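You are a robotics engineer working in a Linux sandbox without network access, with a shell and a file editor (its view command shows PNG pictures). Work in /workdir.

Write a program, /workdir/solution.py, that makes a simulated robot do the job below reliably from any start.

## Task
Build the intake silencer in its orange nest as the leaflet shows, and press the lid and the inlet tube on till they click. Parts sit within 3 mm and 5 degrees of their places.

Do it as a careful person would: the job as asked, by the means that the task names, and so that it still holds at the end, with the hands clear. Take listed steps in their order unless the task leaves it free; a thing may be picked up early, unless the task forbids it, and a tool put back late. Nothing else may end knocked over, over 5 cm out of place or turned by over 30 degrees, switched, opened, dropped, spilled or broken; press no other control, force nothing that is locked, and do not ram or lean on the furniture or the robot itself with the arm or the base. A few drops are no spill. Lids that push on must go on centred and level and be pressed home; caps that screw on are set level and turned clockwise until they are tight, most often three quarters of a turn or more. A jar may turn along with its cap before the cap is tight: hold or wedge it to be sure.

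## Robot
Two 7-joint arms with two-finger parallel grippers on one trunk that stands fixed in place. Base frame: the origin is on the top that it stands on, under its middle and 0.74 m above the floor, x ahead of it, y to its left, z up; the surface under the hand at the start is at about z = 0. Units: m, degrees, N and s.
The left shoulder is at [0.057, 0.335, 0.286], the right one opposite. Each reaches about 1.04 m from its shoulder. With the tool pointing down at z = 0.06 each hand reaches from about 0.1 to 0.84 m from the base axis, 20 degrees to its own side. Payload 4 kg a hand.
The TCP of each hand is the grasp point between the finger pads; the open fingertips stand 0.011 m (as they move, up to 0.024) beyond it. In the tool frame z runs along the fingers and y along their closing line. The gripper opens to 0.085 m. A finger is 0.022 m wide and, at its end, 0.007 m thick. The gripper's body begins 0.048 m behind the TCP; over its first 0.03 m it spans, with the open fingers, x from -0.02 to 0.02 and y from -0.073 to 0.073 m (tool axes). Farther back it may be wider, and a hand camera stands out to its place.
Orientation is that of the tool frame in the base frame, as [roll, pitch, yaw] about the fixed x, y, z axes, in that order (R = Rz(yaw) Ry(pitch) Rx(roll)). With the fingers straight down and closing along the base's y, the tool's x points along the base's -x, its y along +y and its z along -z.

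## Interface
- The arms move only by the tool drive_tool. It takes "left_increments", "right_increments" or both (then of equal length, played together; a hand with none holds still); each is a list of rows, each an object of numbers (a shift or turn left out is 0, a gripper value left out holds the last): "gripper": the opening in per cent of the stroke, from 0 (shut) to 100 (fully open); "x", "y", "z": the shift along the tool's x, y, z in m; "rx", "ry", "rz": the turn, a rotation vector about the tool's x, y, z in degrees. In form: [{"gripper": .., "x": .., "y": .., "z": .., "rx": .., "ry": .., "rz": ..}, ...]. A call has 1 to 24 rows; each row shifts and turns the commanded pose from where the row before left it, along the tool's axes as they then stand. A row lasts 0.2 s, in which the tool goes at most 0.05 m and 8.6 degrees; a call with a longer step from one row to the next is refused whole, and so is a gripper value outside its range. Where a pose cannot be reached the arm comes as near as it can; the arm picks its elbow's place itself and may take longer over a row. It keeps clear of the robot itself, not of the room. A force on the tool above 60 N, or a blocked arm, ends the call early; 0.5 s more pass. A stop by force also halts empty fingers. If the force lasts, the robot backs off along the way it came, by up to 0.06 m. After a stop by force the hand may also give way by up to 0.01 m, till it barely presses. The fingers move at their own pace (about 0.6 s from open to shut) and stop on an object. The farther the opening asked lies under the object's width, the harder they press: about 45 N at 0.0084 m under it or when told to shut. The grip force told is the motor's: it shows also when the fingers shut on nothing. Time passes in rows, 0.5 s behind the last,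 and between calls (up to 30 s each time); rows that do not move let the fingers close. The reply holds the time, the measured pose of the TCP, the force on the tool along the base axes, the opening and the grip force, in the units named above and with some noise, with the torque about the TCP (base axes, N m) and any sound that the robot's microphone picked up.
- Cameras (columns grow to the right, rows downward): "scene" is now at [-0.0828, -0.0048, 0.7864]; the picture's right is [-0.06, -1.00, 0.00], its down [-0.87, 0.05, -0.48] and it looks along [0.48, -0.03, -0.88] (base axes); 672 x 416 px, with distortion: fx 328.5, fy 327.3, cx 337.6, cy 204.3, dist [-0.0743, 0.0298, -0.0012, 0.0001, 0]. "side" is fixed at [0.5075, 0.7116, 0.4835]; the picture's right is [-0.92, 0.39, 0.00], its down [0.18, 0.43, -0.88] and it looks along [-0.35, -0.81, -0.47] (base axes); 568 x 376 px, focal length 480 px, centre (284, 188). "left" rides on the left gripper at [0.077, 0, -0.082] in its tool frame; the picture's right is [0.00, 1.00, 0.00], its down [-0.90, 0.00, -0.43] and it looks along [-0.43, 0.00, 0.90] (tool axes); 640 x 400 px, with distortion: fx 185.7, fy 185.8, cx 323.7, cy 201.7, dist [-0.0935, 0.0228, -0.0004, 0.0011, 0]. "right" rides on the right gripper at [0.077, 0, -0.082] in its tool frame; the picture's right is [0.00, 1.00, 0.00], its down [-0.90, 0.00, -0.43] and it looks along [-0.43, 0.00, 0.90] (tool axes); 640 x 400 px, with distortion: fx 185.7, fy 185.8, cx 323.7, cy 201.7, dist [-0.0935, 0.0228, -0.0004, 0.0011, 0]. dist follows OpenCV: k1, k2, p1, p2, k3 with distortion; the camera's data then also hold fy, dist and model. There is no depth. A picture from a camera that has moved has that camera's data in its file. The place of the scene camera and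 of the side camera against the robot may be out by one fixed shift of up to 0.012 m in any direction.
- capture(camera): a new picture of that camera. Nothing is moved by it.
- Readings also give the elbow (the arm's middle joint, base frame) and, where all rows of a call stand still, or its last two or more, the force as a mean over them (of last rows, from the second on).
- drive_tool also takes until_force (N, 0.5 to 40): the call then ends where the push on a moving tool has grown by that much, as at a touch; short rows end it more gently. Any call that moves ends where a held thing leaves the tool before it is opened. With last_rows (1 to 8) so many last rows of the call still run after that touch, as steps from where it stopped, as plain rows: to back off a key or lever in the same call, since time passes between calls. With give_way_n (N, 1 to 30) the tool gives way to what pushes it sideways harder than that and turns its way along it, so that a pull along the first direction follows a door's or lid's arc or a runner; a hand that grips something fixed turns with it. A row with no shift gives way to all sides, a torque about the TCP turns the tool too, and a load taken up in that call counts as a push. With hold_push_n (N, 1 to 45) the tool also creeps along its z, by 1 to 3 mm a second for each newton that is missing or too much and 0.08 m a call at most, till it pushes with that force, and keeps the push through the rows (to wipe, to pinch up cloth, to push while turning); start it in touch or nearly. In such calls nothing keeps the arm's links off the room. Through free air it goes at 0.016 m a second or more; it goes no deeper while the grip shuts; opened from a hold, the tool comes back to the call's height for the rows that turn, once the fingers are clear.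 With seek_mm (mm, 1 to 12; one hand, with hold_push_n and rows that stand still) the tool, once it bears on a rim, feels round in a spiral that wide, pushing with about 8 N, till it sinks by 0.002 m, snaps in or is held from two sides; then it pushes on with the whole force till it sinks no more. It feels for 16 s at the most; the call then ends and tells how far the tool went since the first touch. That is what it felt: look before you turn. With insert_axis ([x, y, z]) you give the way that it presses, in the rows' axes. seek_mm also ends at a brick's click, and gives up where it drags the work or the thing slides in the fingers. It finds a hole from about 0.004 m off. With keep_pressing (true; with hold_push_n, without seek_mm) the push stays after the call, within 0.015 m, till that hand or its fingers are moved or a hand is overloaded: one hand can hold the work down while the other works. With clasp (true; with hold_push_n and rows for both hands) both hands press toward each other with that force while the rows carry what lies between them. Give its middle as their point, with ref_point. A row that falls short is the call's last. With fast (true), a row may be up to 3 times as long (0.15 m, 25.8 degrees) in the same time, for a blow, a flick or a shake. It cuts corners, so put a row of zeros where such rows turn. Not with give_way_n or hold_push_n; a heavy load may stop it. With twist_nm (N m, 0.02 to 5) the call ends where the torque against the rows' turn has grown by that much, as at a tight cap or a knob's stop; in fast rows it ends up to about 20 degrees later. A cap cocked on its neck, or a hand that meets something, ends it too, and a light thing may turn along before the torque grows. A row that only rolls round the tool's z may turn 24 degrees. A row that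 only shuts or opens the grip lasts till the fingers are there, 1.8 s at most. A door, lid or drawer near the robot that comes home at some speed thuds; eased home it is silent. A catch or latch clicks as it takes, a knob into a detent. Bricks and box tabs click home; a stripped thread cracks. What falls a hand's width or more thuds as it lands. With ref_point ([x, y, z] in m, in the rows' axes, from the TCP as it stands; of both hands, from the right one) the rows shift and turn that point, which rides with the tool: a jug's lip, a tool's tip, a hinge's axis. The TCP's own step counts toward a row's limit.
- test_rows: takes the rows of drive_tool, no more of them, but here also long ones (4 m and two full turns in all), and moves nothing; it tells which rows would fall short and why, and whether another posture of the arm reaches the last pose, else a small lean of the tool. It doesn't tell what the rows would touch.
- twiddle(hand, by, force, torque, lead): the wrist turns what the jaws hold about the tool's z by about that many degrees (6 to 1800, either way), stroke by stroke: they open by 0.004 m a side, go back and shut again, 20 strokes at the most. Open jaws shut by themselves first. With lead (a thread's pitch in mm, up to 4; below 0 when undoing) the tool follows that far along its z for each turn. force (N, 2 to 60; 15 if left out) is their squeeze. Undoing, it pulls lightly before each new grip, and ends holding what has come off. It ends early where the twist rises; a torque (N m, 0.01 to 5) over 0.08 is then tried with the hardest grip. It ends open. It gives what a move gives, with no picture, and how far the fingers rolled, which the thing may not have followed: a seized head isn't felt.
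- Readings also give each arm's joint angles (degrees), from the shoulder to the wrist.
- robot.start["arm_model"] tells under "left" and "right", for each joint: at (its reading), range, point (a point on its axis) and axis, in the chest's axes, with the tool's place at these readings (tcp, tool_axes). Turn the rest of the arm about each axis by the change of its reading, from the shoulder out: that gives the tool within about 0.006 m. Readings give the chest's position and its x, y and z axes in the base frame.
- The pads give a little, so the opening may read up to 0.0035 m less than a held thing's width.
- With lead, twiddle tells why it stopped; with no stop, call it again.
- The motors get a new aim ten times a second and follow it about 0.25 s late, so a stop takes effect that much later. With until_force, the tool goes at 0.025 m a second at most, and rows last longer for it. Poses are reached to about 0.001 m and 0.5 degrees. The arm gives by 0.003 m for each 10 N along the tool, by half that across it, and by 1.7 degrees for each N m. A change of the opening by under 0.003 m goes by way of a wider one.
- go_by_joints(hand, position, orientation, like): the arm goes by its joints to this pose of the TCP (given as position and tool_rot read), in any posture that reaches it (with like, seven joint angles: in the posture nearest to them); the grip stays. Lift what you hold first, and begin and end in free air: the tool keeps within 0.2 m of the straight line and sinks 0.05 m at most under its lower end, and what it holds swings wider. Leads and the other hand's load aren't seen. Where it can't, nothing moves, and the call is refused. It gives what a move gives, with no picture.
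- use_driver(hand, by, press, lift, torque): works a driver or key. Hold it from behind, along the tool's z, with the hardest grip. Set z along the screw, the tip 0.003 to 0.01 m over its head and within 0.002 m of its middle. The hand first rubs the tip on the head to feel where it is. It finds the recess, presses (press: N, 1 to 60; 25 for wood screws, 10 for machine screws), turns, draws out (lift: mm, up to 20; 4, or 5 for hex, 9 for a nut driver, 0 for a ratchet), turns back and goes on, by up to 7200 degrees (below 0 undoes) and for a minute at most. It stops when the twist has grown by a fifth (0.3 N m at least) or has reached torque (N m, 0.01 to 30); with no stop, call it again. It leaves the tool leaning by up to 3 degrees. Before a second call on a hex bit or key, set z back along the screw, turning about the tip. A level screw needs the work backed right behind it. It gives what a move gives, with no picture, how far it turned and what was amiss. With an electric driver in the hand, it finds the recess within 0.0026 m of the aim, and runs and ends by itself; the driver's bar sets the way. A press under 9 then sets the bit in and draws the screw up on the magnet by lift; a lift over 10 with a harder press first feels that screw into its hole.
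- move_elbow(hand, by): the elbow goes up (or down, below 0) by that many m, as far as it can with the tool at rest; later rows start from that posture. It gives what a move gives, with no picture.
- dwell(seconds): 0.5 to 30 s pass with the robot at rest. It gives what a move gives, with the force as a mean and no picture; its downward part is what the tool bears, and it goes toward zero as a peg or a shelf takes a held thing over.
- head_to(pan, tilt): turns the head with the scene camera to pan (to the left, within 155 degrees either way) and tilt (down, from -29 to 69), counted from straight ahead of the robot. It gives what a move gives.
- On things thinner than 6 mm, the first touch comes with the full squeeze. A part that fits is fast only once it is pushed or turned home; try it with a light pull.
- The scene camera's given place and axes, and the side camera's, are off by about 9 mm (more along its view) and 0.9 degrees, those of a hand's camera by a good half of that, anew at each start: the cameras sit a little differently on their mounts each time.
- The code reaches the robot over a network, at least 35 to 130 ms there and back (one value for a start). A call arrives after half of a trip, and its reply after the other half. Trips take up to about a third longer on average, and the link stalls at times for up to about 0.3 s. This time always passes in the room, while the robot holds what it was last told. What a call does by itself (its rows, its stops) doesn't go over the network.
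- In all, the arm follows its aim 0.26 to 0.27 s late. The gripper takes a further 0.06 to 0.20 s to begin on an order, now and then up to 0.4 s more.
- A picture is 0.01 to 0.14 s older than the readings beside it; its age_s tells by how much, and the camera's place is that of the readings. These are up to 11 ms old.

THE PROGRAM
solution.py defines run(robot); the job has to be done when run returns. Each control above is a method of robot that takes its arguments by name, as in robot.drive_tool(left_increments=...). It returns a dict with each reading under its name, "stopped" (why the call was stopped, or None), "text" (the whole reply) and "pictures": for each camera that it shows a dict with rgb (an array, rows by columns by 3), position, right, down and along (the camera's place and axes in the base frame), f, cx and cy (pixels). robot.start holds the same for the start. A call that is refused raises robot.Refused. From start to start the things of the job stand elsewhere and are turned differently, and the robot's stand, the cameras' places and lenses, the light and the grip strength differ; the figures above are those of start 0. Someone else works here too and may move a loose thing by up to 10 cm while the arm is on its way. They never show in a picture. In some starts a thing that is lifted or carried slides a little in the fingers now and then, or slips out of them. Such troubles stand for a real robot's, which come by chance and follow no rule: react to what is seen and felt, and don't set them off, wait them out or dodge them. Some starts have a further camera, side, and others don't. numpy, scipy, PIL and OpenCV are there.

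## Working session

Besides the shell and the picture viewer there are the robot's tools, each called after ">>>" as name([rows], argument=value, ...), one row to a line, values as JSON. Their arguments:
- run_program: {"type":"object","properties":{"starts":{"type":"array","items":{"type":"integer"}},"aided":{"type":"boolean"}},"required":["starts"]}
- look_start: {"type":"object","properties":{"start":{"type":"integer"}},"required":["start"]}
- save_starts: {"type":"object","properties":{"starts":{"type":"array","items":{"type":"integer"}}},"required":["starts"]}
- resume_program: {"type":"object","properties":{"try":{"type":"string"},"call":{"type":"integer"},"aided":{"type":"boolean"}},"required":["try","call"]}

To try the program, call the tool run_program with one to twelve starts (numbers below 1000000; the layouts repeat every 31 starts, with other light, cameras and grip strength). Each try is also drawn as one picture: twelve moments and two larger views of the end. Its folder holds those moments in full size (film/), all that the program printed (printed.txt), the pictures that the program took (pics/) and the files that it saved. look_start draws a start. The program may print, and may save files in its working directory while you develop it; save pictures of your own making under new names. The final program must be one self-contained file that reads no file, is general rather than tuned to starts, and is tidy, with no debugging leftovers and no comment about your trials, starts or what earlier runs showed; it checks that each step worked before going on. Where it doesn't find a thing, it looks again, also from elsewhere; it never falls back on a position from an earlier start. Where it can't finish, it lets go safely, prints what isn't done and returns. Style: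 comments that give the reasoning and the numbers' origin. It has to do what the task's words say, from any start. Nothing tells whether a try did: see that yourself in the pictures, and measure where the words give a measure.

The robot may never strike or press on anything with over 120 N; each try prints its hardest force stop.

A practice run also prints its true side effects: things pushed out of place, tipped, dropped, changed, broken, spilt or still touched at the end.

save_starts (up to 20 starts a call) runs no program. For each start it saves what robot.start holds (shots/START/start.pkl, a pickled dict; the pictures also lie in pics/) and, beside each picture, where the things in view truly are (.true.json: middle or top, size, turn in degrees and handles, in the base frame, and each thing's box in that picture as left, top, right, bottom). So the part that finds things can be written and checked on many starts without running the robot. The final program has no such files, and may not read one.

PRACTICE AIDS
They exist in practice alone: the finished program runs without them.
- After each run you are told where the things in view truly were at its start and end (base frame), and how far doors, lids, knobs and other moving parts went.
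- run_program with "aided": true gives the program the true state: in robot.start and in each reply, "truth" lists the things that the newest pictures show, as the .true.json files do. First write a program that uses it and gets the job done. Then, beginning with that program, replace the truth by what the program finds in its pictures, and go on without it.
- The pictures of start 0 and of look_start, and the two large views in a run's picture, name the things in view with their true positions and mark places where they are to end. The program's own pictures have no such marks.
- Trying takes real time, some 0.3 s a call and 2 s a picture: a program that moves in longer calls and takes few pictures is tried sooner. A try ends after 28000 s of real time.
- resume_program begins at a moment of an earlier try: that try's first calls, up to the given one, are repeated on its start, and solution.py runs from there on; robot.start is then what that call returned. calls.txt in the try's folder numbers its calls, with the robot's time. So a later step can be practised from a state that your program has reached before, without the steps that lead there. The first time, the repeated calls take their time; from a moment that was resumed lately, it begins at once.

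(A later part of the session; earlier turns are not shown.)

```bash
cd /workdir; cat src/e_world.py
```

```text
# --------------------------------------------------------------------------- what stands where

# The robot's own mast: its foot, the plate on top of that, and the pole that leans back to the head.
MAST = [Cylinder([0, 0, 0], [0, 0, 0.095], 0.05, margin=5 * MM),
        box(np.zeros(3), 0.0, [-0.11, -0.025, 0.09], [0.087, 0.025, 0.118], margin=5 * MM),
        Cylinder([0, 0, 0.11], [-0.13, 0, 0.8], 0.02, margin=10 * MM)]
TABLE = Block([UP], [np.zeros(3)])
BACK = -0.03  # the hands stay ahead of the line of the arms' columns, round which they would wind themselves

# Freedoms of a fit: each row is a shift and a turn, as large as the error to be expected.
SLIDING = np.diag([3 * MM, 3 * MM, 0, 0, 0, 5 * DEG])[[0, 1, 5]]
FREE = np.diag([5 * MM] * 3 + [10 * DEG] * 3)
FALLEN = heading(DEG * np.arange(0, 360, 15))  # axes of a part on its side
TILTED = [UP] + [heading(course) * np.sin(tilt * DEG) + UP * np.cos(tilt * DEG)  # about 18 degrees apart
                 for tilt, count in ((18, 8), (36, 12), (54, 16), (72, 18), (90, 20))
                 for course in np.arange(count) * 2 * np.pi / count]

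Find = namedtuple('Find', 'score part state')


class Bench:
    """The latest knowledge of the nest, the parts and whatever is in the way."""

    def __init__(self, nest, leaflet, mat):
        self.nest, self.leaflet, self.mat = nest, leaflet, mat
        self.board = None
        self.states = {}
        self.seated = []

    def move(self, offset):
        """Shifts everything but the nest."""
        self.leaflet, self.mat = self.leaflet._replace(origin=self.leaflet.origin + offset), self.mat + offset
        self.board = self.board and self.board._replace(origin=self.board.origin + offset)
        self.states = {part: state._replace(foot=state.foot + offset) for part, state in self.states.items()}

    def home(self, part):
        return State(self.nest.origin + part.seat * UP, UP)

    def furniture(self):
        """Leaflet, wall and mast. The margins cover the head camera's error of a centimetre or two."""
        back, side = heading(self.leaflet.yaw), heading(self.leaflet.yaw + np.pi / 2)
        sheet = -back * np.sin(LEAFLET_SLOPE) + UP * np.cos(LEAFLET_SLOPE)
        faces = [0 * back, side * LEAFLET_WIDTH / 2, -side * LEAFLET_WIDTH / 2, back * LEAFLET_DEPTH, UP * LEAFLET_TOP]
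        toward = heading(self.nest.yaw)
        return MAST + [Block([sheet, side, -side, back, UP], self.leaflet.origin + faces, margin=15 * MM),
                       Block([-toward], [toward * (self.mat @ toward).max()])]

    def ring(self):
        return Cylinder(self.nest.origin, self.nest.origin + RING_TOP * UP, RING_RADIUS, RING_BORE)

    def things(self, skip=None):
        """The nest, the peg board with its boss, and the parts."""
        solids = [box(*self.nest, PLATE_LOW, PLATE_HIGH), self.ring()]
        for screw in self.nest.origin + SCREWS @ spin(self.nest.yaw).T:
            solids.append(Cylinder(screw, screw + SCREW_TOP * UP, SCREW_RADIUS))
        if self.board:
            solids += [box(*self.board, BOARD_LOW, BOARD_HIGH, margin=0.5 * MM), box(*self.board, BOSS_LOW, BOSS_HIGH)]
        return solids + [part.solid(state) for part, state in self.states.items() if part is not skip]

    def covers(self, part, near):
        """Whatever may hide some of a part that is at this point."""
        return [self.ring()] * int(norm(near - self.nest.origin) < 0.09) + [
            other.solid(state) for other, state in self.states.items()
            if other is not part and norm(other.middle(state) - near) < 0.09
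            and (other in self.seated or norm((other.middle(state) - near)[:2]) > 0.7 * (part.radius + other.radius))]

    def floor(self, point):
        """Height of the surface under a point; in the nest that is the next part's seat."""
        if 0 < len(self.seated) < len(PARTS) and norm((point - self.nest.origin)[:2]) < BOWL.bore:
            return PARTS[len(self.seated)].seat
        for spot, low, high in self.slabs():
            if outside_rectangle(*((point - spot.origin) @ spin(spot.yaw))[:2], low, high) < 0:
                return high[2]
        return 0.0

    def on_mat(self, points):
        """How far inside the mat's edge these points lie."""
        sides = unit(np.roll(self.mat, -1, 0) - self.mat)
        return -clearance([Block(np.cross(sides, UP), self.mat)], points)

    def resting(self, part, point, axis):
        """The state of a part that stands or lies with its middle over a point."""
        height = part.height / 2 if abs(axis[2]) > 0.5 else part.radius
        return State(np.r_[point[:2], self.floor(point) + height] - axis * part.height / 2, axis)

    def slabs(self):
        """The nest's plate and the peg board, each as its spot and two corners."""
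        return [(self.nest, PLATE_LOW, PLATE_HIGH)] + [(self.board, BOARD_LOW, BOARD_HIGH)] * bool(self.board)

    def loose_colour(self, part, view):
        """Where a view shows the part's colour, leaving out the white of the board and of the plate's glare."""
        image = view.materials[part.colour] * view.usable
        for spot, low, high in self.slabs() * (part.colour == WHITE):
            pixels = view.project(spot.origin + grid(*np.linspace(low - 2 * MM, high + MM, 4).T) @ spin(spot.yaw).T)
            cv2.fillConvexPoly(image, cv2.convexHull(pixels.astype(np.int32)), 0)
        return image

    def blobs(self, part, views, centre, reach):
        """Places within reach that have the part's colour and about its size, the clearest first."""
        step = 2 * MM
        size = 2 * int(reach / step) + 61
        corner = np.r_[centre[:2] - step * (size // 2), 0.6 * part.height]
        seen = sum(view.plan_view(view.usable, corner, size, step) for view in views)
        plan = sum(view.plan_view(self.loose_colour(part, view), corner, size, step) for view in views)
        plan /= np.maximum(seen, 1)
        width = 0.6 * part.radius / step
        response = cv2.GaussianBlur(plan, (0, 0), width) - cv2.GaussianBlur(plan, (0, 0), 2.5 * width)
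        peaks = np.argwhere((response > 0.06) & (response == cv2.dilate(response, np.ones((11, 11)))))
        peaks = peaks[np.argsort(-response[tuple(peaks.T)])]
        points = corner + step * np.c_[peaks, np.zeros(len(peaks))]
        points = points[(norm((points - centre)[:, :2]) < reach) & (self.on_mat(points) > 0)]
        return points[np.any([self.open_to(view.position, points) for view in views], 0)]

    def fallen_blobs(self, part, views, centre, reach):
        """The same for a part in any pose. With its black inside turned away, the bowl has the lid's colour."""
        return [*self.blobs(LID if part is BOWL else part, views, centre, reach)[:5]]

    def blind_spots(self, part, centre, reach):
        """Where colour does not give a part away: in the dark ring, or white on the board or the plate."""
        points = [self.nest.origin]
        for spot, low, high in self.slabs() * (part.colour == WHITE):
            across = [np.linspace(a + 0.01, b - 0.01, int((b - a) / 0.022) + 1) for a, b in zip(low[:2], high[:2])]
            points += list(spot.origin + grid(*across, [0]) @ spin(spot.yaw).T)
        return [point for point in points if norm((point - centre)[:2]) < reach]

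    def open_to(self, cameras, points):
        """Whether no furniture stands between camera and point. Only the head's own pole is farther than 0.4 m."""
        reach = np.minimum(0.9 * norm(cameras - points), 0.4)[..., None] * unit(cameras - points)
        return clearance(self.furniture(), points + np.linspace(0, 1, 30)[:, None, None] * reach).min(0) > -8 * MM

    def match(self, part, views, points, axes):
        """Resting poses with one of these axes within 12 mm of one of these points, the best first."""
        shifts, finds = grid(*[np.arange(-12, 12.1, 2) * MM] * 2, [0]), []
        for point, axis in itertools.product(points, axes):
            state = self.resting(part, point, axis)
            scores = part.rate(views, state, shifts, self.covers(part, part.middle(state)))
            finds.append(Find(scores.max(), part, self.resting(part, part.middle(state) + shifts[scores.argmax()], axis)))
        best = []
        for find in ranked(finds):
            if all(norm(find.state.foot - other.state.foot) > 4 * MM for other in best):
                best.append(find)
        return best

    def measure(self, part, views, state, free=SLIDING):
        """Fits a part's edges within some freedoms, and scores the result."""
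        covers = self.covers(part, part.middle(state))
        state, fit = part.refine(views, state, covers, free)
        return Find(np.sqrt(fit * part.rate(views, state, np.zeros((1, 3)), covers)[0]), part, state)

    def unbound(self, part, views, states):
        """Measures from each of these states with all freedoms, which always fits a little better."""
        finds = [self.measure(part, views, self.measure(part, views, state, FREE).state, FREE) for state in states]
        solids = [TABLE] + [box(*spot, low, high) for spot, low, high in self.slabs()]
        return [find._replace(score=find.score - 0.06) for find in finds
                if clearance(solids, part.corners(find.state)).min() > -3 * MM]

    def propped(self, part, views, near):
        """The likeliest states at any tilt and height near a point, for a part that has fallen onto something."""
        def best(middle, axis, shifts):
            foot = middle - axis * part.height / 2
            scores = part.rate(views, State(foot, axis), shifts * MM, self.covers(part, middle))
            return Find(scores.max(), part, State(foot + shifts[scores.argmax()] * MM, axis))

        finds = [best(near, axis, grid(*[np.arange(-12, 13, 3)] * 2, np.arange(-6, 16, 3))) for axis in TILTED]
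        for count, step in ((8, 1.0), (4, 0.5)):  # then ever finer round the best few
            tips = [UP, *unit(UP + 9 * DEG * step * heading(DEG * np.arange(0, 360, 60)))]
            finds = [ranked(best(part.middle(state), axes_along(state.axis) @ tip, step * grid(*[range(-3, 4)] * 3))
                            for tip in tips)[0] for _, _, state in ranked(finds)[:count]]
        return [find.state for find in finds]

    def search(self, part, views, centre, reach, any_pose):
        """Measured poses of a part: upright, and until one is convincing, fallen or propped up as well."""
        blobs, blind = [*self.blobs(part, views, centre, reach)[:4]], self.blind_spots(part, centre, reach)
        inverted = [-UP] * (part not in (CORE, ELEMENT))  # the core cannot stand on its top; the element's ends are alike
        fallen, finds = self.fallen_blobs(part, views, centre, reach) if any_pose else [], []
        for points, axes in [(blobs + blind, [UP])] + [(fallen, inverted), (fallen, FALLEN), (blind, FALLEN)] * any_pose:
            rough = self.match(part, views, points, axes)[:5 if axes is FALLEN else 3]
            finds += [self.measure(part, views, find.state) for find in rough if find.score > 0.3]
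            if any(find.score > 0.7 for find in finds):
                break
        if any_pose and finds:
            state = ranked(finds)[0].state
            finds += self.unbound(part, views, [state])
            for near in (part.middle(state), part.middle(self.resting(part, self.nest.origin, UP))):
                beside = clearance(self.things(part) + self.furniture(), near) < part.height and norm(near - centre) < 0.1
                if beside and 0.3 < ranked(finds)[0].score < 0.72:
                    finds += self.unbound(part, views, self.propped(part, views, near))
        return finds

    def identify(self, views, centre, reach, wanted=None):
        """The best account of the loose parts within reach, no two of them in one place."""
        return apart([find for part in PARTS[len(self.seated):]
                      for find in self.search(part, views, centre, reach, part is wanted)])

    def glimpse(self, view, wanted):
        """Rough places of the loose parts in a distant view, the likeliest first; the wanted one may have fallen."""
        centre, reach, finds = self.nest.origin, 0.55, []
        if wanted:
            finds = self.match(wanted, [view], self.fallen_blobs(wanted, [view], centre, reach), [-UP, *FALLEN[::2]])
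        for part in PARTS[len(self.seated):]:
            finds += self.match(part, [view], self.blobs(part, [view], centre, reach)[:8], [UP])
            # From this far a part in a blind spot is a mere guess: the board's boss looks much like the core.
            finds += [find._replace(score=0.6 * find.score)
                      for find in self.match(part, [view], self.blind_spots(part, centre, reach), [UP])]
        return ranked(finds)

    def find_board(self, views, centre, reach):
        """Places the peg board, if the first of these views shows it within reach."""
        spot, score = match_flat(views[0], centre, reach, BOARD_HIGH[2], board_pattern, DEG * np.arange(0, 180, 6))
        glare = norm(spot.origin - self.nest.origin) < PLATE_HIGH[0] + BOARD_HIGH[1]  # the plate can shine as white
        if score > 0.55 and not glare and self.open_to(views[0].position, spot.origin[None] + BOARD_HIGH[2] * UP)[0]:
            x, fit = fit_edges([*spot.origin[:2], spot.yaw], np.array([5 * MM, 5 * MM, 5 * DEG]),
                               lambda x: (views, np.r_[x[:2], 0], spin(x[2])), board_outline, (3, 2, 1.5))
            if fit > 0.4:
                self.board = Spot(np.r_[x[:2], 0], x[2])

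    def blocker(self, part):
        """A later part that stands or lies where this one is to go."""
        for other in PARTS[PARTS.index(part) + 1:]:
            if other in self.states:
                if norm((other.corners(self.states[other]) - self.nest.origin)[:, :2]).min() < RING_BORE + MM:
                    return other
        return None

    def traps(self, part, state):
        """Whether this is the core, fallen over inside the bowl, where the fingers have no room beside it."""
        inside = norm((part.middle(state) - self.nest.origin)[:2]) < BOWL.bore
        return part is CORE and self.seated == [BOWL] and inside and has_fallen(state)

    def free_spots(self, part, near):
        """Open places on the mat round the nest for setting a part down, the handiest first."""
        ring = grid(np.arange(0.13, 0.26, 0.03), DEG * np.arange(0, 360, 15))
        spots = self.nest.origin + ring[:, :1] * heading(ring[:, 1])
        room = np.minimum(clearance(self.things(part) + self.furniture(), spots + 5 * MM * UP), self.on_mat(spots))
        cost = norm(spots - near) + ring[:, 0] - 6 * np.minimum(room, 0.1)
        return spots[np.argsort(cost)[room[np.argsort(cost)] > part.radius + 0.025]]


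def has_fallen(state):
    return abs(state.axis[2]) < np.cos(15 * DEG)


def ranked(finds):
    return sorted(finds, key=lambda find: -find.score)


def apart(finds):
    """The best find of each part, as far as they leave each other room."""
    chosen = {}
    for find in ranked(finds):
        if find.part not in chosen and all(
                norm(find.part.middle(find.state) - other.part.middle(other.state)) > 0.7 * (find.part.radius + other.part.radius)
                for other in chosen.values()):
            chosen[find.part] = find
    return chosen
```

```bash
cd /workdir; cat src/f_arm.py
```

```text
# ------------------------------------------------------------------------------------ the arms

FULL_GAP = 0.085
PAD_HALF_WIDTH = 11 * MM
WRIST_TO_TCP = 0.31
HEADROOM = 16 * MM  # under a carried part: enough if it slides a centimetre, little if it falls
RISE, CROSS, DROP = 3, 20, 4  # poses in the three legs of a path

Route = namedtuple('Route', 'path hover joints goal')


def tip_reach(gap):
    """How far the fingertips stand beyond the TCP: they swing on 57 mm links, from 11 mm open to 24 shut."""
    return np.sqrt(0.0571 ** 2 - (0.0376 - (FULL_GAP - gap) / 2) ** 2) - 0.032


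def finger_points(gap):
    """Points on the faces of one finger (+y), from the tip to the knuckle, in tool axes."""
    stations = [(0, 11, 7), (12, 11, 9), (25, 11, 11), (37, 14, 19), (48, 20, 31)]  # back from the tip, half width, thickness
    return np.array([[side * half * MM, gap / 2 + layer * thick * MM, tip_reach(gap) - back * MM]
                     for back, half, thick in stations for layer in (0, 1) for side in (-1, 0, 1)])


def hand_shape(gaps, slack=0.0):
    """Spheres (middles in tool axes, radii) that fill the hand at each of these openings, less some slack."""
    half = np.concatenate([finger_points(gap) for gap in gaps] + [grid([-0.02, 0.02], [0.05, 0.073], [-0.05, -0.08])])
    body = np.array([[0, 0, -0.1, 0.04], [0, 0, -0.14, 0.045], [0, 0, -0.19, 0.048], [0, 0, -0.25, 0.048],
                     [0.083, 0, -0.095, 0.032], [0.06, 0, -0.13, 0.03], [0.06, 0, -0.18, 0.035]])  # wrist, camera, brackets
    return np.r_[half, half * [1, -1, 1], body[:, :3]], np.r_[np.zeros(2 * len(half)), body[:, 3]] - slack


class Arm:
    """One arm: its readings, a model that predicts its moves, and the calls that make them."""

    def __init__(self, job, name):
        self.job, self.name = job, name
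        start = job.robot.start
        model, chest = start['arm_model'][name], np.array(start['chest position'])
        self.zero, self.limits = np.radians(model['at']), np.radians(model['range'])
        self.points, self.directions = model['point'] + chest, unit(np.array(model['axis'], float))
        self.tcp, self.tcp_axes = model['tcp'] + chest, np.array(model['tool_axes']).T
        self.shoulder = self.points[1]
        self.column = Cylinder(self.points[0] * [1, 1, 0], np.r_[self.points[0, :2], self.shoulder[2] + 0.05], 0.055)
        self.camera = (start['pictures'][name]['position'] - self.position) @ self.axes
        self.mount = self.nest = None  # the camera's mounting error and the nest as this arm sees it
        self.rest = self.joints  # where it waits while the other arm works
        self.aim = self.position, self.axes  # the commanded pose, from which the next rows count

    # Readings.

    def read(self, what):
        return np.array(self.job.reading[f'{self.name}_{what}'], float)

    @property
    def position(self):
        return self.read('position')

    @property
    def axes(self):
        return Rotation.from_euler('xyz', self.read('tool_rot'), degrees=True).as_matrix()

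    @property
    def pose(self):
        x, y, z = self.axes.T
        return np.r_[self.position, np.arctan2(-y[0], y[1]), np.arctan2(x[2], -z[2])]

    @property
    def joints(self):
        return np.radians(self.read('joint angles'))

    @property
    def gap(self):
        return float(np.clip(self.read('finger_gap'), 0, FULL_GAP))

    @property
    def give(self):
        """How far a load pushes the tool off its commanded place: 0.3 mm a newton along it, half that across."""
        force = self.read('force')
        return self.axes @ ([0.15 * MM, 0.15 * MM, 0.3 * MM] * (force @ self.axes)) * (norm(force) > 4)  # less is noise

    # The model.

    def forward(self, joints):
        """TCP, tool axes, and a point and the direction of each joint's axis, for rows of joint angles."""
        turn, shift = np.tile(np.eye(3), (len(joints), 1, 1)), np.zeros((len(joints), 3))
        points, directions = [], []
        for point, direction, angle in zip(self.points, self.directions, (joints - self.zero).T):
            points.append(turn @ point + shift)
            directions.append(turn @ direction)
            turn = turn @ Rotation.from_rotvec(angle[:, None] * direction).as_matrix()
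            shift = points[-1] - turn @ point
        return turn @ self.tcp + shift, turn @ self.tcp_axes, np.stack(points, 1), np.stack(directions, 1)

    def follow(self, joints, poses):
        """Goes to nearby poses with the least joint motion, as the controller does."""
        wanted = tool_axes(poses)
        for _ in range(2):
            tcp, axes, points, directions = self.forward(joints)
            error = np.c_[poses[:, :3] - tcp, 0.5 * np.cross(axes, wanted, axis=1).sum(2)]
            slopes = np.concatenate([np.cross(directions, tcp[:, None] - points), directions], 2)
            pull = np.linalg.solve(slopes.transpose(0, 2, 1) @ slopes + 1e-5 * np.eye(6), error[..., None])
            joints = joints + (slopes @ pull)[..., 0]
        return joints, points, norm(error[:, :3])

    def solids(self):
        """This arm, at rest, as an obstacle for the other."""
        tcp, _, points, _ = self.forward(self.rest[None])
        shoulder, elbow, wrist = points[0, [1, 3, 5]]
        return [self.column, Cylinder(shoulder, elbow, 0.05, margin=0.02), Cylinder(elbow, wrist, 0.05, margin=0.02),
                Cylinder(wrist, tcp[0], 0.09, margin=0.025)]

    def room(self, poses, shape, solids):
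        """Least distance between the solids and the hand at each pose."""
        middles, radii = shape
        points = poses[..., None, :3] + middles @ np.swapaxes(tool_axes(poses), -1, -2)
        return (clearance(solids, points) - radii).min(-1)

    def routes(self, goals, costs, shape, solids, drop=0.0, load=None, start=None, batches=8):
        """Yields paths that the model can play through to one of the goals, the cheapest first.

        A path rises straight up, crosses over, and comes straight down by at least drop. shape is
        that of the hand, load that of a held part, and start is a route to carry on from.
        """
        pose, joints = (start.path[-1], start.joints) if start else (self.pose, self.joints)
        large = self.job.bench.furniture() + self.job.other(self).solids() + [self.column]
        everything = [TABLE] + solids + large

        # The elbow's limits keep the wrist between 0.26 and 0.72 m from the shoulder.
        stretch = norm(goals[:, :3] - WRIST_TO_TCP * tool_axes(goals)[..., 2] - self.shoulder)
        index = np.flatnonzero((stretch > 0.26) & (stretch < 0.72))
        costs = costs + 2 * ramp(stretch, 0.3, 0.26) + 2 * ramp(stretch, 0.68, 0.72)
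        index = index[np.argsort(costs[index])][:600]
        index = index[self.room(goals[index], shape, everything) > 0.5 * MM]
        costs[index] += ramp(self.room(goals[index], shape, large), 0.04, 0)

        # A yaw can be reached turning either way; the last joint, which does most of that, ends at 175 degrees.
        index, laps, lift, bow = grid(index, [-1, 0, 1], [0, 0.025, 0.06, 0.12, 0.22], [0, 0.1, -0.1, 0.2, -0.2]).T
        index = index.astype(int)
        ends = goals[index]
        turn = wrap(ends[:, 3] - pose[3]) + 2 * np.pi * laps
        ends[:, 3] = pose[3] + turn
        here, there = (pose[:3] - self.shoulder), (ends[:, :3] - self.shoulder).T
        sense = np.sign(self.directions[6] @ self.tcp_axes[:, 2])  # the two arms count that joint opposite ways
        roll = sense * joints[6] - turn + wrap(np.arctan2(there[1], there[0]) - np.arctan2(here[1], here[0]))
        order = np.argsort(costs[index] + 0.15 * np.abs(turn) + 0.12 * roll ** 2 + 0.3 * np.abs(ends[:, 4] - pose[4])
                           + 2 * norm(ends[:, :3] - pose[:3]) + 3 * lift + 3 * np.abs(bow))
        order = order[np.abs(roll[order]) < 165 * DEG]

        served = set()
        for batch in np.split(order, 20 * np.arange(1, batches + 1) ** 3)[:batches]:
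            batch = batch[::max(1, len(batch) // 60) | 1]  # later batches range wider and sample thinner
            paths = lay_paths(pose, ends[batch], lift[batch], drop, bow[batch])
            fine = self.clear(paths, shape, load, everything) if len(batch) else []
            if np.any(fine):
                for path, goal, end, good in zip(paths[fine], index[batch][fine], *self.play(joints, paths[fine], large)):
                    if good and goal not in served:
                        served.add(goal)
                        yield Route(path, path[-1, 2] + drop, end, goal)

    def clear(self, paths, shape, load, solids):
        """Whether the hand stays free: by 12 mm while crossing, and no worse than at the start while rising."""
        room = self.room(paths, shape, solids)
        fine = (room[:, :RISE].min(1) > np.minimum(room[:, 0], 0) - MM) & (room[:, RISE + CROSS:].min(1) > 0)
        fine &= room[:, RISE:RISE + CROSS].min(1) > 12 * MM
        if load:
            fine &= self.room(paths[:, RISE:RISE + CROSS], load, solids).min(1) > HEADROOM - MM
        return fine

    def play(self, start, paths, solids):
        """The joints at the end of each path, and whether the arm gets there freely and with margin."""
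        joints, good = np.tile(start, (len(paths), 1)), np.ones(len(paths), bool)
        low = np.minimum(self.limits[:, 0] + 5 * DEG, start - 0.5 * DEG)
        high = np.maximum(self.limits[:, 1] - 5 * DEG, start + 0.5 * DEG)
        shares, least = np.linspace(0, 1, 5)[:, None, None], None
        for poses in paths.transpose(1, 0, 2):
            before = joints
            joints, points, error = self.follow(joints, poses)
            shoulder, elbow, wrist = points[:, 1], points[:, 3], points[:, 5]
            links = np.r_[elbow + 0.5 * shares * (shoulder - elbow), elbow + shares * (wrist - elbow)]
            room = clearance(solids, links).min(0) - 0.05  # the links are 0.1 m thick
            least = np.minimum(room - 5 * MM, 0) if least is None else least
            good &= (room > least) & (error < 0.02) & ((joints > low) & (joints < high)).all(1)
            good &= np.abs(joints - before).max(1) < 25 * DEG  # more means a singular posture is near
        return joints, good

    # Moves.

    def rows(self, frames):
        """The rows that lead from the commanded pose through frames, each a position and tool axes."""
        rows = []
        for (position, axes), (target, turned) in zip([self.aim] + frames, frames):
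            step = np.r_[(target - position) @ axes, Rotation.from_matrix(axes.T @ turned).as_rotvec(degrees=True)]
            rows.append(dict(zip(('x', 'y', 'z', 'rx', 'ry', 'rz'), step.tolist())))
        return rows

    def play_rows(self, rows, **options):
        """Says whether the rows ended at a touch that was asked for. Any other stop is an upset."""
        stop = self.job.call('drive_tool', **{f'{self.name}_increments': rows}, **options)
        if stop and (not options or 'left the tool' in stop):
            self.aim = self.position, self.axes
            raise Upset(stop.split(';')[0])
        return bool(stop)

    def drive(self, frames, gap=None, **options):
        """Goes through frames and keeps track of the commanded pose; says whether a touch ended that."""
        grip = {} if gap is None else {'gripper': 100 * min(gap / FULL_GAP, 1.0)}
        for first in range(0, len(frames), 24):
            touched = self.play_rows([row | grip for row in self.rows(frames[first:first + 24])], **options)
            position, axes = frames[first:first + 24][-1]
            if touched:  # guarded moves are vertical, and the aim stays on their line
                self.aim = np.r_[position[:2], self.position[2]], axes
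                return True
            # Each move lands about half a millimetre off at random, so one reading is only part of the truth.
            miss, turn = self.position - self.give - position, Rotation.from_matrix(axes.T @ self.axes).as_rotvec()
            trust = 0.4 if norm(miss) < 2.5 * MM else 1.0
            self.aim = position + trust * miss, axes @ Rotation.from_rotvec(trust * turn).as_matrix()
        return False

    def allowed(self, *routes):
        """Asks the controller, which knows the robot's own body better than the model does."""
        keys = [RISE - 1, *range(RISE + 1, RISE + CROSS, 2), -1]  # twelve rows a route
        rows = self.rows([frame(pose) for route in routes for pose in route.path[keys]])
        return 'fall short' not in self.job.robot.test_rows(**{f'{self.name}_increments': rows})['text']

    def travel(self, route, gap=None, step=0.04):
        """Follows a route as far as its hover height, easing in and out so that the arm's lag cuts no corner."""
        path, poses = route.path.copy(), []
        path[RISE + CROSS:, 2] = np.maximum(path[RISE + CROSS:, 2], route.hover)
        for leg in (path[:RISE], path[RISE - 1:RISE + CROSS], path[RISE + CROSS - 1:]):
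            change = np.diff(leg, axis=0)
            effort = np.r_[0, np.cumsum(np.maximum(norm(change[:, :3]) / step, norm(change[:, 3:]) / (7.5 * DEG)))]
            if effort[-1] > 0.02:
                count = int(effort[-1]) + 3
                pace = np.minimum(np.minimum(np.arange(count), np.arange(count)[::-1]) + 0.6, 1.6) / 1.6
                along = np.cumsum(pace) / pace.sum() * effort[-1]
                poses += list(np.stack([np.interp(along, effort, column) for column in leg.T], 1))
        self.drive([frame(pose) for pose in poses + [path[-1]] * 2], gap)
        if norm(self.position - path[-1, :3]) > 0.012 or angle_between(self.axes[:, 2], frame(path[-1])[1][:, 2]) > 4 * DEG:
            raise Upset(f'the {self.name} arm fell short')

    def plumb(self, height, step, over=None, **options):
        """Moves straight up or down to a height in rows of at most step, exactly over a pose if one is given."""
        position, axes = self.aim if over is None else frame(over)
        heights = np.linspace(self.aim[0][2], height, int(abs(height - self.aim[0][2]) / step) + 2)
        return self.drive([(np.r_[position[:2], z], axes) for z in [*heights, height]], **options)

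    def unwind(self):
        """The last resort: up until a swing by the joints cannot dip to the leaflet, then back to the posture of rest."""
        self.plumb(LEAFLET_TOP + 0.1, 0.03, until_force=10)
        tcp, axes, _, _ = self.forward(self.rest[None])
        self.job.call('go_by_joints', hand=self.name, position=[*tcp[0, :2].tolist(), LEAFLET_TOP + 0.1],
                      orientation=Rotation.from_matrix(axes[0]).as_euler('xyz', degrees=True).tolist(),
                      like=np.degrees(self.rest).tolist())
        self.aim = self.position, self.axes

    def seek(self, force):
        """Feels round for the way in, straight down, and then pushes with this force."""
        self.play_rows([{'x': 0.0}] * 4, hold_push_n=force, seek_mm=3, insert_axis=(-UP @ self.axes).tolist())
        self.aim = self.position - self.give, self.axes

    def open_to(self, gap):
        self.play_rows([{'gripper': 100 * min(gap / FULL_GAP, 1.0)}])

    def picture(self):
        """A picture of this hand's camera, with the fingers marked as not usable."""
        view = View(self.job.robot.capture(camera=self.name)['pictures'][self.name])
        view = view if self.mount is None else view.remounted(self.mount)
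        finger = np.r_[finger_points(self.gap), grid([-0.02, 0.02], [0.0, 0.073], [-0.07])]
        for piece, side in itertools.product((finger[:18], finger[12:30], finger[24:]), (1, -1)):
            pixels = view.project(self.position + (piece * [1, side, 1]) @ self.axes.T)
            cv2.fillConvexPoly(view.usable, cv2.convexHull(np.round(pixels).astype(np.int32)), 0)
        view.usable = cv2.erode(view.usable, np.ones((15, 15) if self.mount is None else (5, 5)))
        return view


def frame(pose):
    return pose[:3], tool_axes(pose)


def lay_paths(start, goals, lift, drop, bow):
    """Paths from one pose to many: up by lift, over (bowed sideways by bow), and down by drop or more."""
    first, last = np.tile(start, (len(goals), 1)), goals.copy()
    first[:, 2] += lift
    last[:, 2] = np.where(lift > 0.03, np.maximum(last[:, 2] + drop, first[:, 2]), last[:, 2] + drop)
    cross = np.linspace(first, last, CROSS + 1, axis=1)[:, 1:]
    along = np.linspace(0, 1, CROSS + 1)[1:, None]
    cross[..., :3] += 4 * along * (1 - along) * (bow[:, None] * unit(np.cross(UP, (last - first)[:, :3])))[:, None]
    return np.concatenate([np.linspace(np.tile(start, (len(goals), 1)), first, RISE, axis=1), cross,
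                           np.linspace(last, goals, DROP + 1, axis=1)[:, 1:]], 1)
```

```bash
cd /workdir; sed -n 1,300p src/g_job.py
```

```text
# ------------------------------------------------------------------------------------- gripping

YAWS = DEG * np.arange(0, 360, 15)
SPARES = 20 * MM, 7 * MM, 4 * MM  # how much wider than a part the fingers come down, as far as there is room
RELEASE = 6 * MM  # the fingers open by this much to let go; more would touch the bowl's wall round the core
SURE = 0.55  # a measured part is believed when more than half of its edges and colours agree

SEAT, REST, POUR = range(3)  # errands of a held part: into the nest, onto the mat, or tipped over above the mat

Plan = namedtuple('Plan', 'route width spare errand cost')
Load = namedtuple('Load', 'part grip width')  # grip is the part's state in tool axes


def poses_holding(point, local, yaw, lean):
    """Tool poses with these yaws and leans that bring a point given in tool axes to a point of the bench."""
    poses = np.c_[np.zeros((len(yaw), 3)), yaw, lean]
    poses[:, :3] = point - (tool_axes(poses) @ np.asarray(local)[..., None])[..., 0]
    return poses


def grasps(part, state, floor, by_ends):
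    """Tool poses that grip a part across its axis, or a lying one by its ends, and what each costs."""
    course = np.arctan2(state.axis[1], state.axis[0])
    width, over, heights = part.width, part.over, part.grips
    leans = DEG * np.array([0, 10, -10, 20, -20, 30, -30, 45, -45, 55, 65])
    if by_ends:
        width, over, heights = part.height, 6 * MM, np.array([part.height / 2])
        choices = course + DEG * np.array([90, -90]), DEG * np.array([0, 20, -20, 40])
    elif abs(state.axis[2]) > 0.995:
        choices = YAWS, leans
    else:  # the fingers close square to the tilt
        choices = [course, course + np.pi], leans
    yaw, lean, rank = grid(*choices, np.arange(len(heights))).T
    points = state.foot + heights[rank.astype(int), None] * state.axis
    poses = poses_holding(points, [0, 0, tip_reach(width) - over], yaw, lean)
    corner = poses[:, 2] - tip_reach(width) * np.cos(lean) - PAD_HALF_WIDTH * np.abs(np.sin(lean))
    poses[:, 2] += np.maximum(floor + 2 * MM - corner, 0)  # the pads' lowest corner stays 2 mm off the surface
    return poses, 3 * np.abs(lean) + 0.4 * rank, width


def in_hand(part, state, position, axes, by_ends):
    """A part's state in tool axes once the pads have centred and squared it."""
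    middle, axis = (part.middle(state) - position) @ axes * [1, 0, 1], state.axis @ axes
    axis = unit(axis * ([0, 1, 0] if by_ends else [1, 0, 1]))
    return State(middle - axis * part.height / 2, axis)


def upright_lean(grip):
    """The lean of the tool at which the held part stands upright."""
    return np.arctan2(grip.axis[0], -grip.axis[2]) if abs(grip.axis[1]) < 0.5 else np.pi


def load_shape(part, grip):
    """Points round a held part; a thin one is widened so that nothing slips between two poses of a path."""
    height, share_out, angle = grid([0, part.height], [0.5, 1], YAWS[::2]).T
    points = (share_out * max(part.radius, 0.014))[:, None] * heading(angle) + height[:, None] * UP
    return grip.foot + points @ axes_along(grip.axis).T, np.zeros(len(points))


# -------------------------------------------------------------------------------------- the job

class Job:
    def __init__(self, robot):
        self.robot, self.reading = robot, robot.start
        self.arms = [Arm(self, name) for name in HANDS]
        self.arm = self.bench = self.load = None  # the arm at work, what is known of the bench, what is held
        self.head_offset = np.zeros(3)
        self.last_seen = {}
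        self.failed_grasps, self.laid = [], []  # tool poses and part states that were of no use, not to be repeated
        self.clicked = False  # whether the part that is being fitted has been heard to click

    def call(self, tool, **arguments):
        try:
            self.reading = getattr(self.robot, tool)(**arguments)
        except self.robot.Refused as refusal:
            raise Upset(str(refusal)) from refusal
        sounds = ' '.join(line for line in self.reading['text'].splitlines() if line.startswith('heard'))
        self.clicked |= 'snap' in sounds or 'click' in sounds
        return self.reading['stopped']

    def other(self, arm):
        return self.arms[arm is self.arms[0]]

    def build(self):
        self.find_bench()
        for self.arm in self.arms:
            self.persist(self.park)
        self.survey(next(self.head_views()))
        first = min(self.arms, key=lambda arm: norm(arm.shoulder - self.last_seen.get(BOWL, self.bench.nest.origin)))
        for arm in (self.other(first), first):  # both now, while the ring is still empty
            self.persist(self.calibrate, arm)
        for part in PARTS[1:]:  # nothing is carried before it is known what is in the way
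            if part not in self.bench.states:
                self.persist(self.locate, part)
        rounds = dict.fromkeys(PARTS, 0)
        while len(self.bench.seated) < len(PARTS):
            part = PARTS[len(self.bench.seated)]
            rounds[part] += 1
            if rounds[part] > 24:  # turning a part over takes three or four rounds, and it may fall again
                raise Stuck(f'the {part.name} would not go in')
            try:
                self.advance(part)
            except Upset as upset:
                self.recover(upset)

    def persist(self, step, *arguments):
        for _ in range(3):
            try:
                return step(*arguments)
            except Upset as upset:
                self.recover(upset)
        raise Stuck(f'the {self.arm.name} arm could not {step.__name__}')

    def advance(self, part):
        """One round of the work on a part."""
        blocker = self.bench.blocker(part)
        if blocker:
            self.transfer(blocker, [REST])
        elif part.snaps and self.clicked or self.transfer(part, [SEAT, REST]):
            if part.snaps and not self.clicked:
                self.push_home(part)
            self.confirm(part)

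    # Moving about.

    def go(self, goals, costs, gap, drop=0.0):
        """Takes the cheapest route that model and controller both accept; gives the goal that it leads to."""
        arm = self.arm
        routes = arm.routes(goals, costs, hand_shape([arm.gap, gap]), self.bench.things(), drop)
        route = next(filter(arm.allowed, itertools.islice(routes, 12)), None)
        if route is None:
            raise Upset(f'no way for the {arm.name} arm')
        arm.travel(route, gap)
        return route.path[-1]

    def park(self):
        """High over the leaflet and out to the arm's own side, where it hides little from the head."""
        arm = self.arm
        goals = grid([0.3, 0.36, 0.42], np.sign(arm.shoulder[1]) * np.array([0.2, 0.26, 0.32, 0.38]), [0.34],
                     DEG * np.array([150, 180, 210]), [0])
        try:
            self.go(goals, 15 * (0.38 - np.abs(goals[:, 1])) + 3 * np.abs(goals[:, 0] - 0.36), FULL_GAP)
        except Upset as upset:
            print('trouble:', upset)
            arm.unwind()
        arm.rest = arm.joints

    def make_way(self):
        if self.arm and norm(self.arm.joints - self.arm.rest) > 2 * DEG:
            self.park()

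    def use(self, arm):
        if arm is not self.arm:
            self.make_way()
        self.arm = arm
        self.bench.nest = arm.nest or self.bench.nest

    def look(self, point, earlier=(), distance=0.15, turned=False, square_to=np.zeros(3)):
        """A hand picture of a point from a new direction; on request with the hand turned, or square to an axis.

        The camera looks 25 degrees off the tool's axis, toward the fingers; the point is kept near the
        middle of the picture, where the calibration is best. The open fingers stay above any loose part.
        """
        arm = self.arm
        yaw, lean, ahead, aside, extra = grid(YAWS, DEG * np.array([-15, 0, 15, 30, 45]), DEG * np.array([5, 22]),
                                              DEG * np.array([-20, 0, 20]), [0, 0.015, 0.04, 0.1]).T
        ray = unit(np.c_[-np.tan(ahead), np.tan(aside), np.ones(len(yaw))])
        goals = poses_holding(point, arm.camera + (distance + extra)[:, None] * ray, yaw, lean)
        cameras = goals[:, :3] + tool_axes(goals) @ arm.camera
        slant = angle_between(cameras - point, UP)
        good = (slant < 45 * DEG) & (goals[:, 0] > BACK) & (goals[:, 2] > 0.075) & self.bench.open_to(cameras, point)
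        costs = 20 * extra + np.abs(lean) + 2 * np.abs(slant - 25 * DEG) + np.abs(aside) + 1.5 * np.abs(ahead - 22 * DEG)
        costs += 10 * np.abs(unit(cameras - point) @ square_to)
        stack = [part.solid(self.bench.home(part)) for part in self.bench.seated]
        if stack and norm((point - self.bench.nest.origin)[:2]) > RING_BORE:
            costs += 3 * ~in_sight(cameras, np.tile(point, (len(cameras), 1)), stack)
        for view in earlier:
            good &= angle_between(cameras - point, view.position - point) > 25 * DEG
        if turned:
            turn = np.min([np.abs(wrap(yaw - np.arctan2(-view.axes[0, 0], view.axes[1, 0]))) for view in earlier], 0)
            costs += 3 * ramp(turn, 80 * DEG, 0)
        self.go(goals[good], costs[good], FULL_GAP)
        return arm.picture()

    def look_twice(self, point, earlier=(), distance=0.15):
        first = self.look(point, earlier, distance)
        return [first, self.look(point, [first], distance)]

    # Finding things.

    def head_views(self):
        """The head's picture as it stands, and then, as long as more are asked for, with the head turned."""
        for pan, tilt in ((None, None), (30, 62), (-30, 62), (0, 45), (0, 60)):
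            self.make_way()
            if pan is not None:
                self.call('head_to', pan=pan, tilt=tilt)
            view = View(self.robot.capture(camera='scene')['pictures']['scene'])
            view.position = view.position + self.head_offset
            yield view

    def find_bench(self):
        for view in itertools.chain([View(self.robot.start['pictures']['scene'])], self.head_views()):
            nest, _ = match_flat(view, (0.42, 0), 0.45, PLATE_TOP, nest_pattern, YAWS)
            nest, score = match_flat(view, nest.origin, 0.02, PLATE_TOP, nest_pattern, nest.yaw + DEG * np.arange(-12, 13, 3))
            if score > 0.4:
                leaflet, score = find_leaflet(view, nest)
                if score > 0.35:
                    self.bench = Bench(nest, leaflet, find_mat(view, nest))
                    return
        raise Stuck('the nest and the leaflet were not found')

    def survey(self, view, wanted=None):
        """Notes the peg board, and the parts of unknown place that the head shows clearly; gives all its guesses."""
        bench = self.bench
        if not bench.board:
            bench.find_board([view], bench.nest.origin, 0.45)
        guesses = bench.glimpse(view, wanted)
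        for part, find in apart(guesses).items():
            if find.score > 0.7 and part not in bench.states and self.may_hold(find.state.foot):
                self.note(part, find.state)
        return guesses

    def note(self, part, state):
        self.bench.states[part], self.last_seen[part] = state, part.middle(state)

    def calibrate(self, arm):
        """Four or more views of the nest, far and near, with the hand turned a quarter round each time."""
        self.use(arm)
        bench, views = self.bench, []
        for distance in (0.24, 0.15, 0.22, 0.14, 0.2, 0.16):
            views.append(self.look(bench.nest.origin + PLATE_TOP * UP, views[-2:], distance, turned=bool(views)))
            if len(views) >= 4:
                mount, nest, fit = calibrate(views, bench.nest)
                if fit > 0.75:
                    break
        if fit < 0.6:
            raise Upset(f'the {arm.name} camera does not agree with itself about the nest')
        if self.other(arm).mount is None:  # whatever the head saw is off by about as much as the nest was
            self.head_offset = nest.origin - bench.nest.origin
            bench.move(self.head_offset)
            self.last_seen = {part: point + self.head_offset for part, point in self.last_seen.items()}
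        arm.mount, arm.nest, bench.nest = mount, nest, nest
        self.study([view.remounted(mount) for view in views[::-1]], nest.origin)

    def study(self, views, point, wanted=None):
        """Measures and notes whatever these views show round a point; gives the best find of the wanted part."""
        self.bench.find_board(views, point, 0.13)
        finds = self.bench.identify(views, point, 0.13, wanted)
        for score, part, state in finds.values():
            if score > SURE:
                self.note(part, state)
        return finds.get(wanted, Find(0.0, wanted, None))

    def inspect(self, part, point):
        """Looks at a point from two sides; gives the part's state if it is thereabouts."""
        views = self.look_twice(point)
        score, _, state = self.study(views, point, part)
        if score < 0.8 * SURE or not self.may_hold(part.middle(state)):
            return None
        if self.bench.traps(part, state):
            return state
        if score < SURE or norm(part.middle(state) - point) > 0.04:  # doubtful, or too near the picture's edge
            point = part.middle(state)
            views = self.look_twice(point, views[-1:])
            score, _, state = self.study(views, point, part)
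        if score > SURE and has_fallen(state):  # only from the side does the outline show which end is which
            views = [self.look(part.middle(state), distance=0.14, square_to=state.axis)] + views
            score, _, state = self.study(views, point, part)
        if score < SURE or sum(norm(part.middle(state) - pose[:3]) < 0.025 for pose in self.failed_grasps) > 4:
            return None  # what five grasps have missed is something else: the nest's label can look like the core
        return self.sort_ends(state, views[:1]) if part is CORE and has_fallen(state) else state

    def sort_ends(self, state, views):
        """Tells the top of a fallen core from its foot. It would go in either way up, so this must not be guessed."""
        while len(views) < 3 and abs(sum(chamfer_vote(view, state) for view in views)) < 0.5:
            views.append(self.look(CORE.middle(state), views[-1:], 0.14, square_to=state.axis))
        self.note(CORE, CORE.flipped(state) if sum(chamfer_vote(view, state) for view in views) < 0 else state)
        return self.bench.states[CORE]

    def leads(self, part):
        """Places to look for a part: where it was, where the head sees its like, and at last all round the nest."""
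        bench = self.bench
        if part in self.last_seen:
            yield self.last_seen[part]
        for view in self.head_views():
            known = [other.middle(state) for other, state in bench.states.items() if other is not part]
            points = []
            for point in (part.middle(find.state) for find in self.survey(view, part) if find.part is part):
                if self.may_hold(point) and all(norm(point - other) > 0.025 for other in known + points):
                    points.append(point)
            yield from points[:3]
        yield from (spot.origin + 0.025 * UP for spot, _, _ in bench.slabs())
        sweep = np.r_[0.16 * heading(YAWS[::4]), 0.32 * heading(YAWS[::2])]
        yield from filter(self.may_hold, bench.nest.origin + sweep + 0.02 * UP)

    def may_hold(self, point):
        """Whether a point is on the open bench. The arms' columns have white and black spots that look like parts."""
        return (self.bench.on_mat(point) > 0 and point[0] > BACK and clearance(self.bench.furniture(), point) > -0.01
                and clearance([arm.column for arm in self.arms], point) > 0.02)
```

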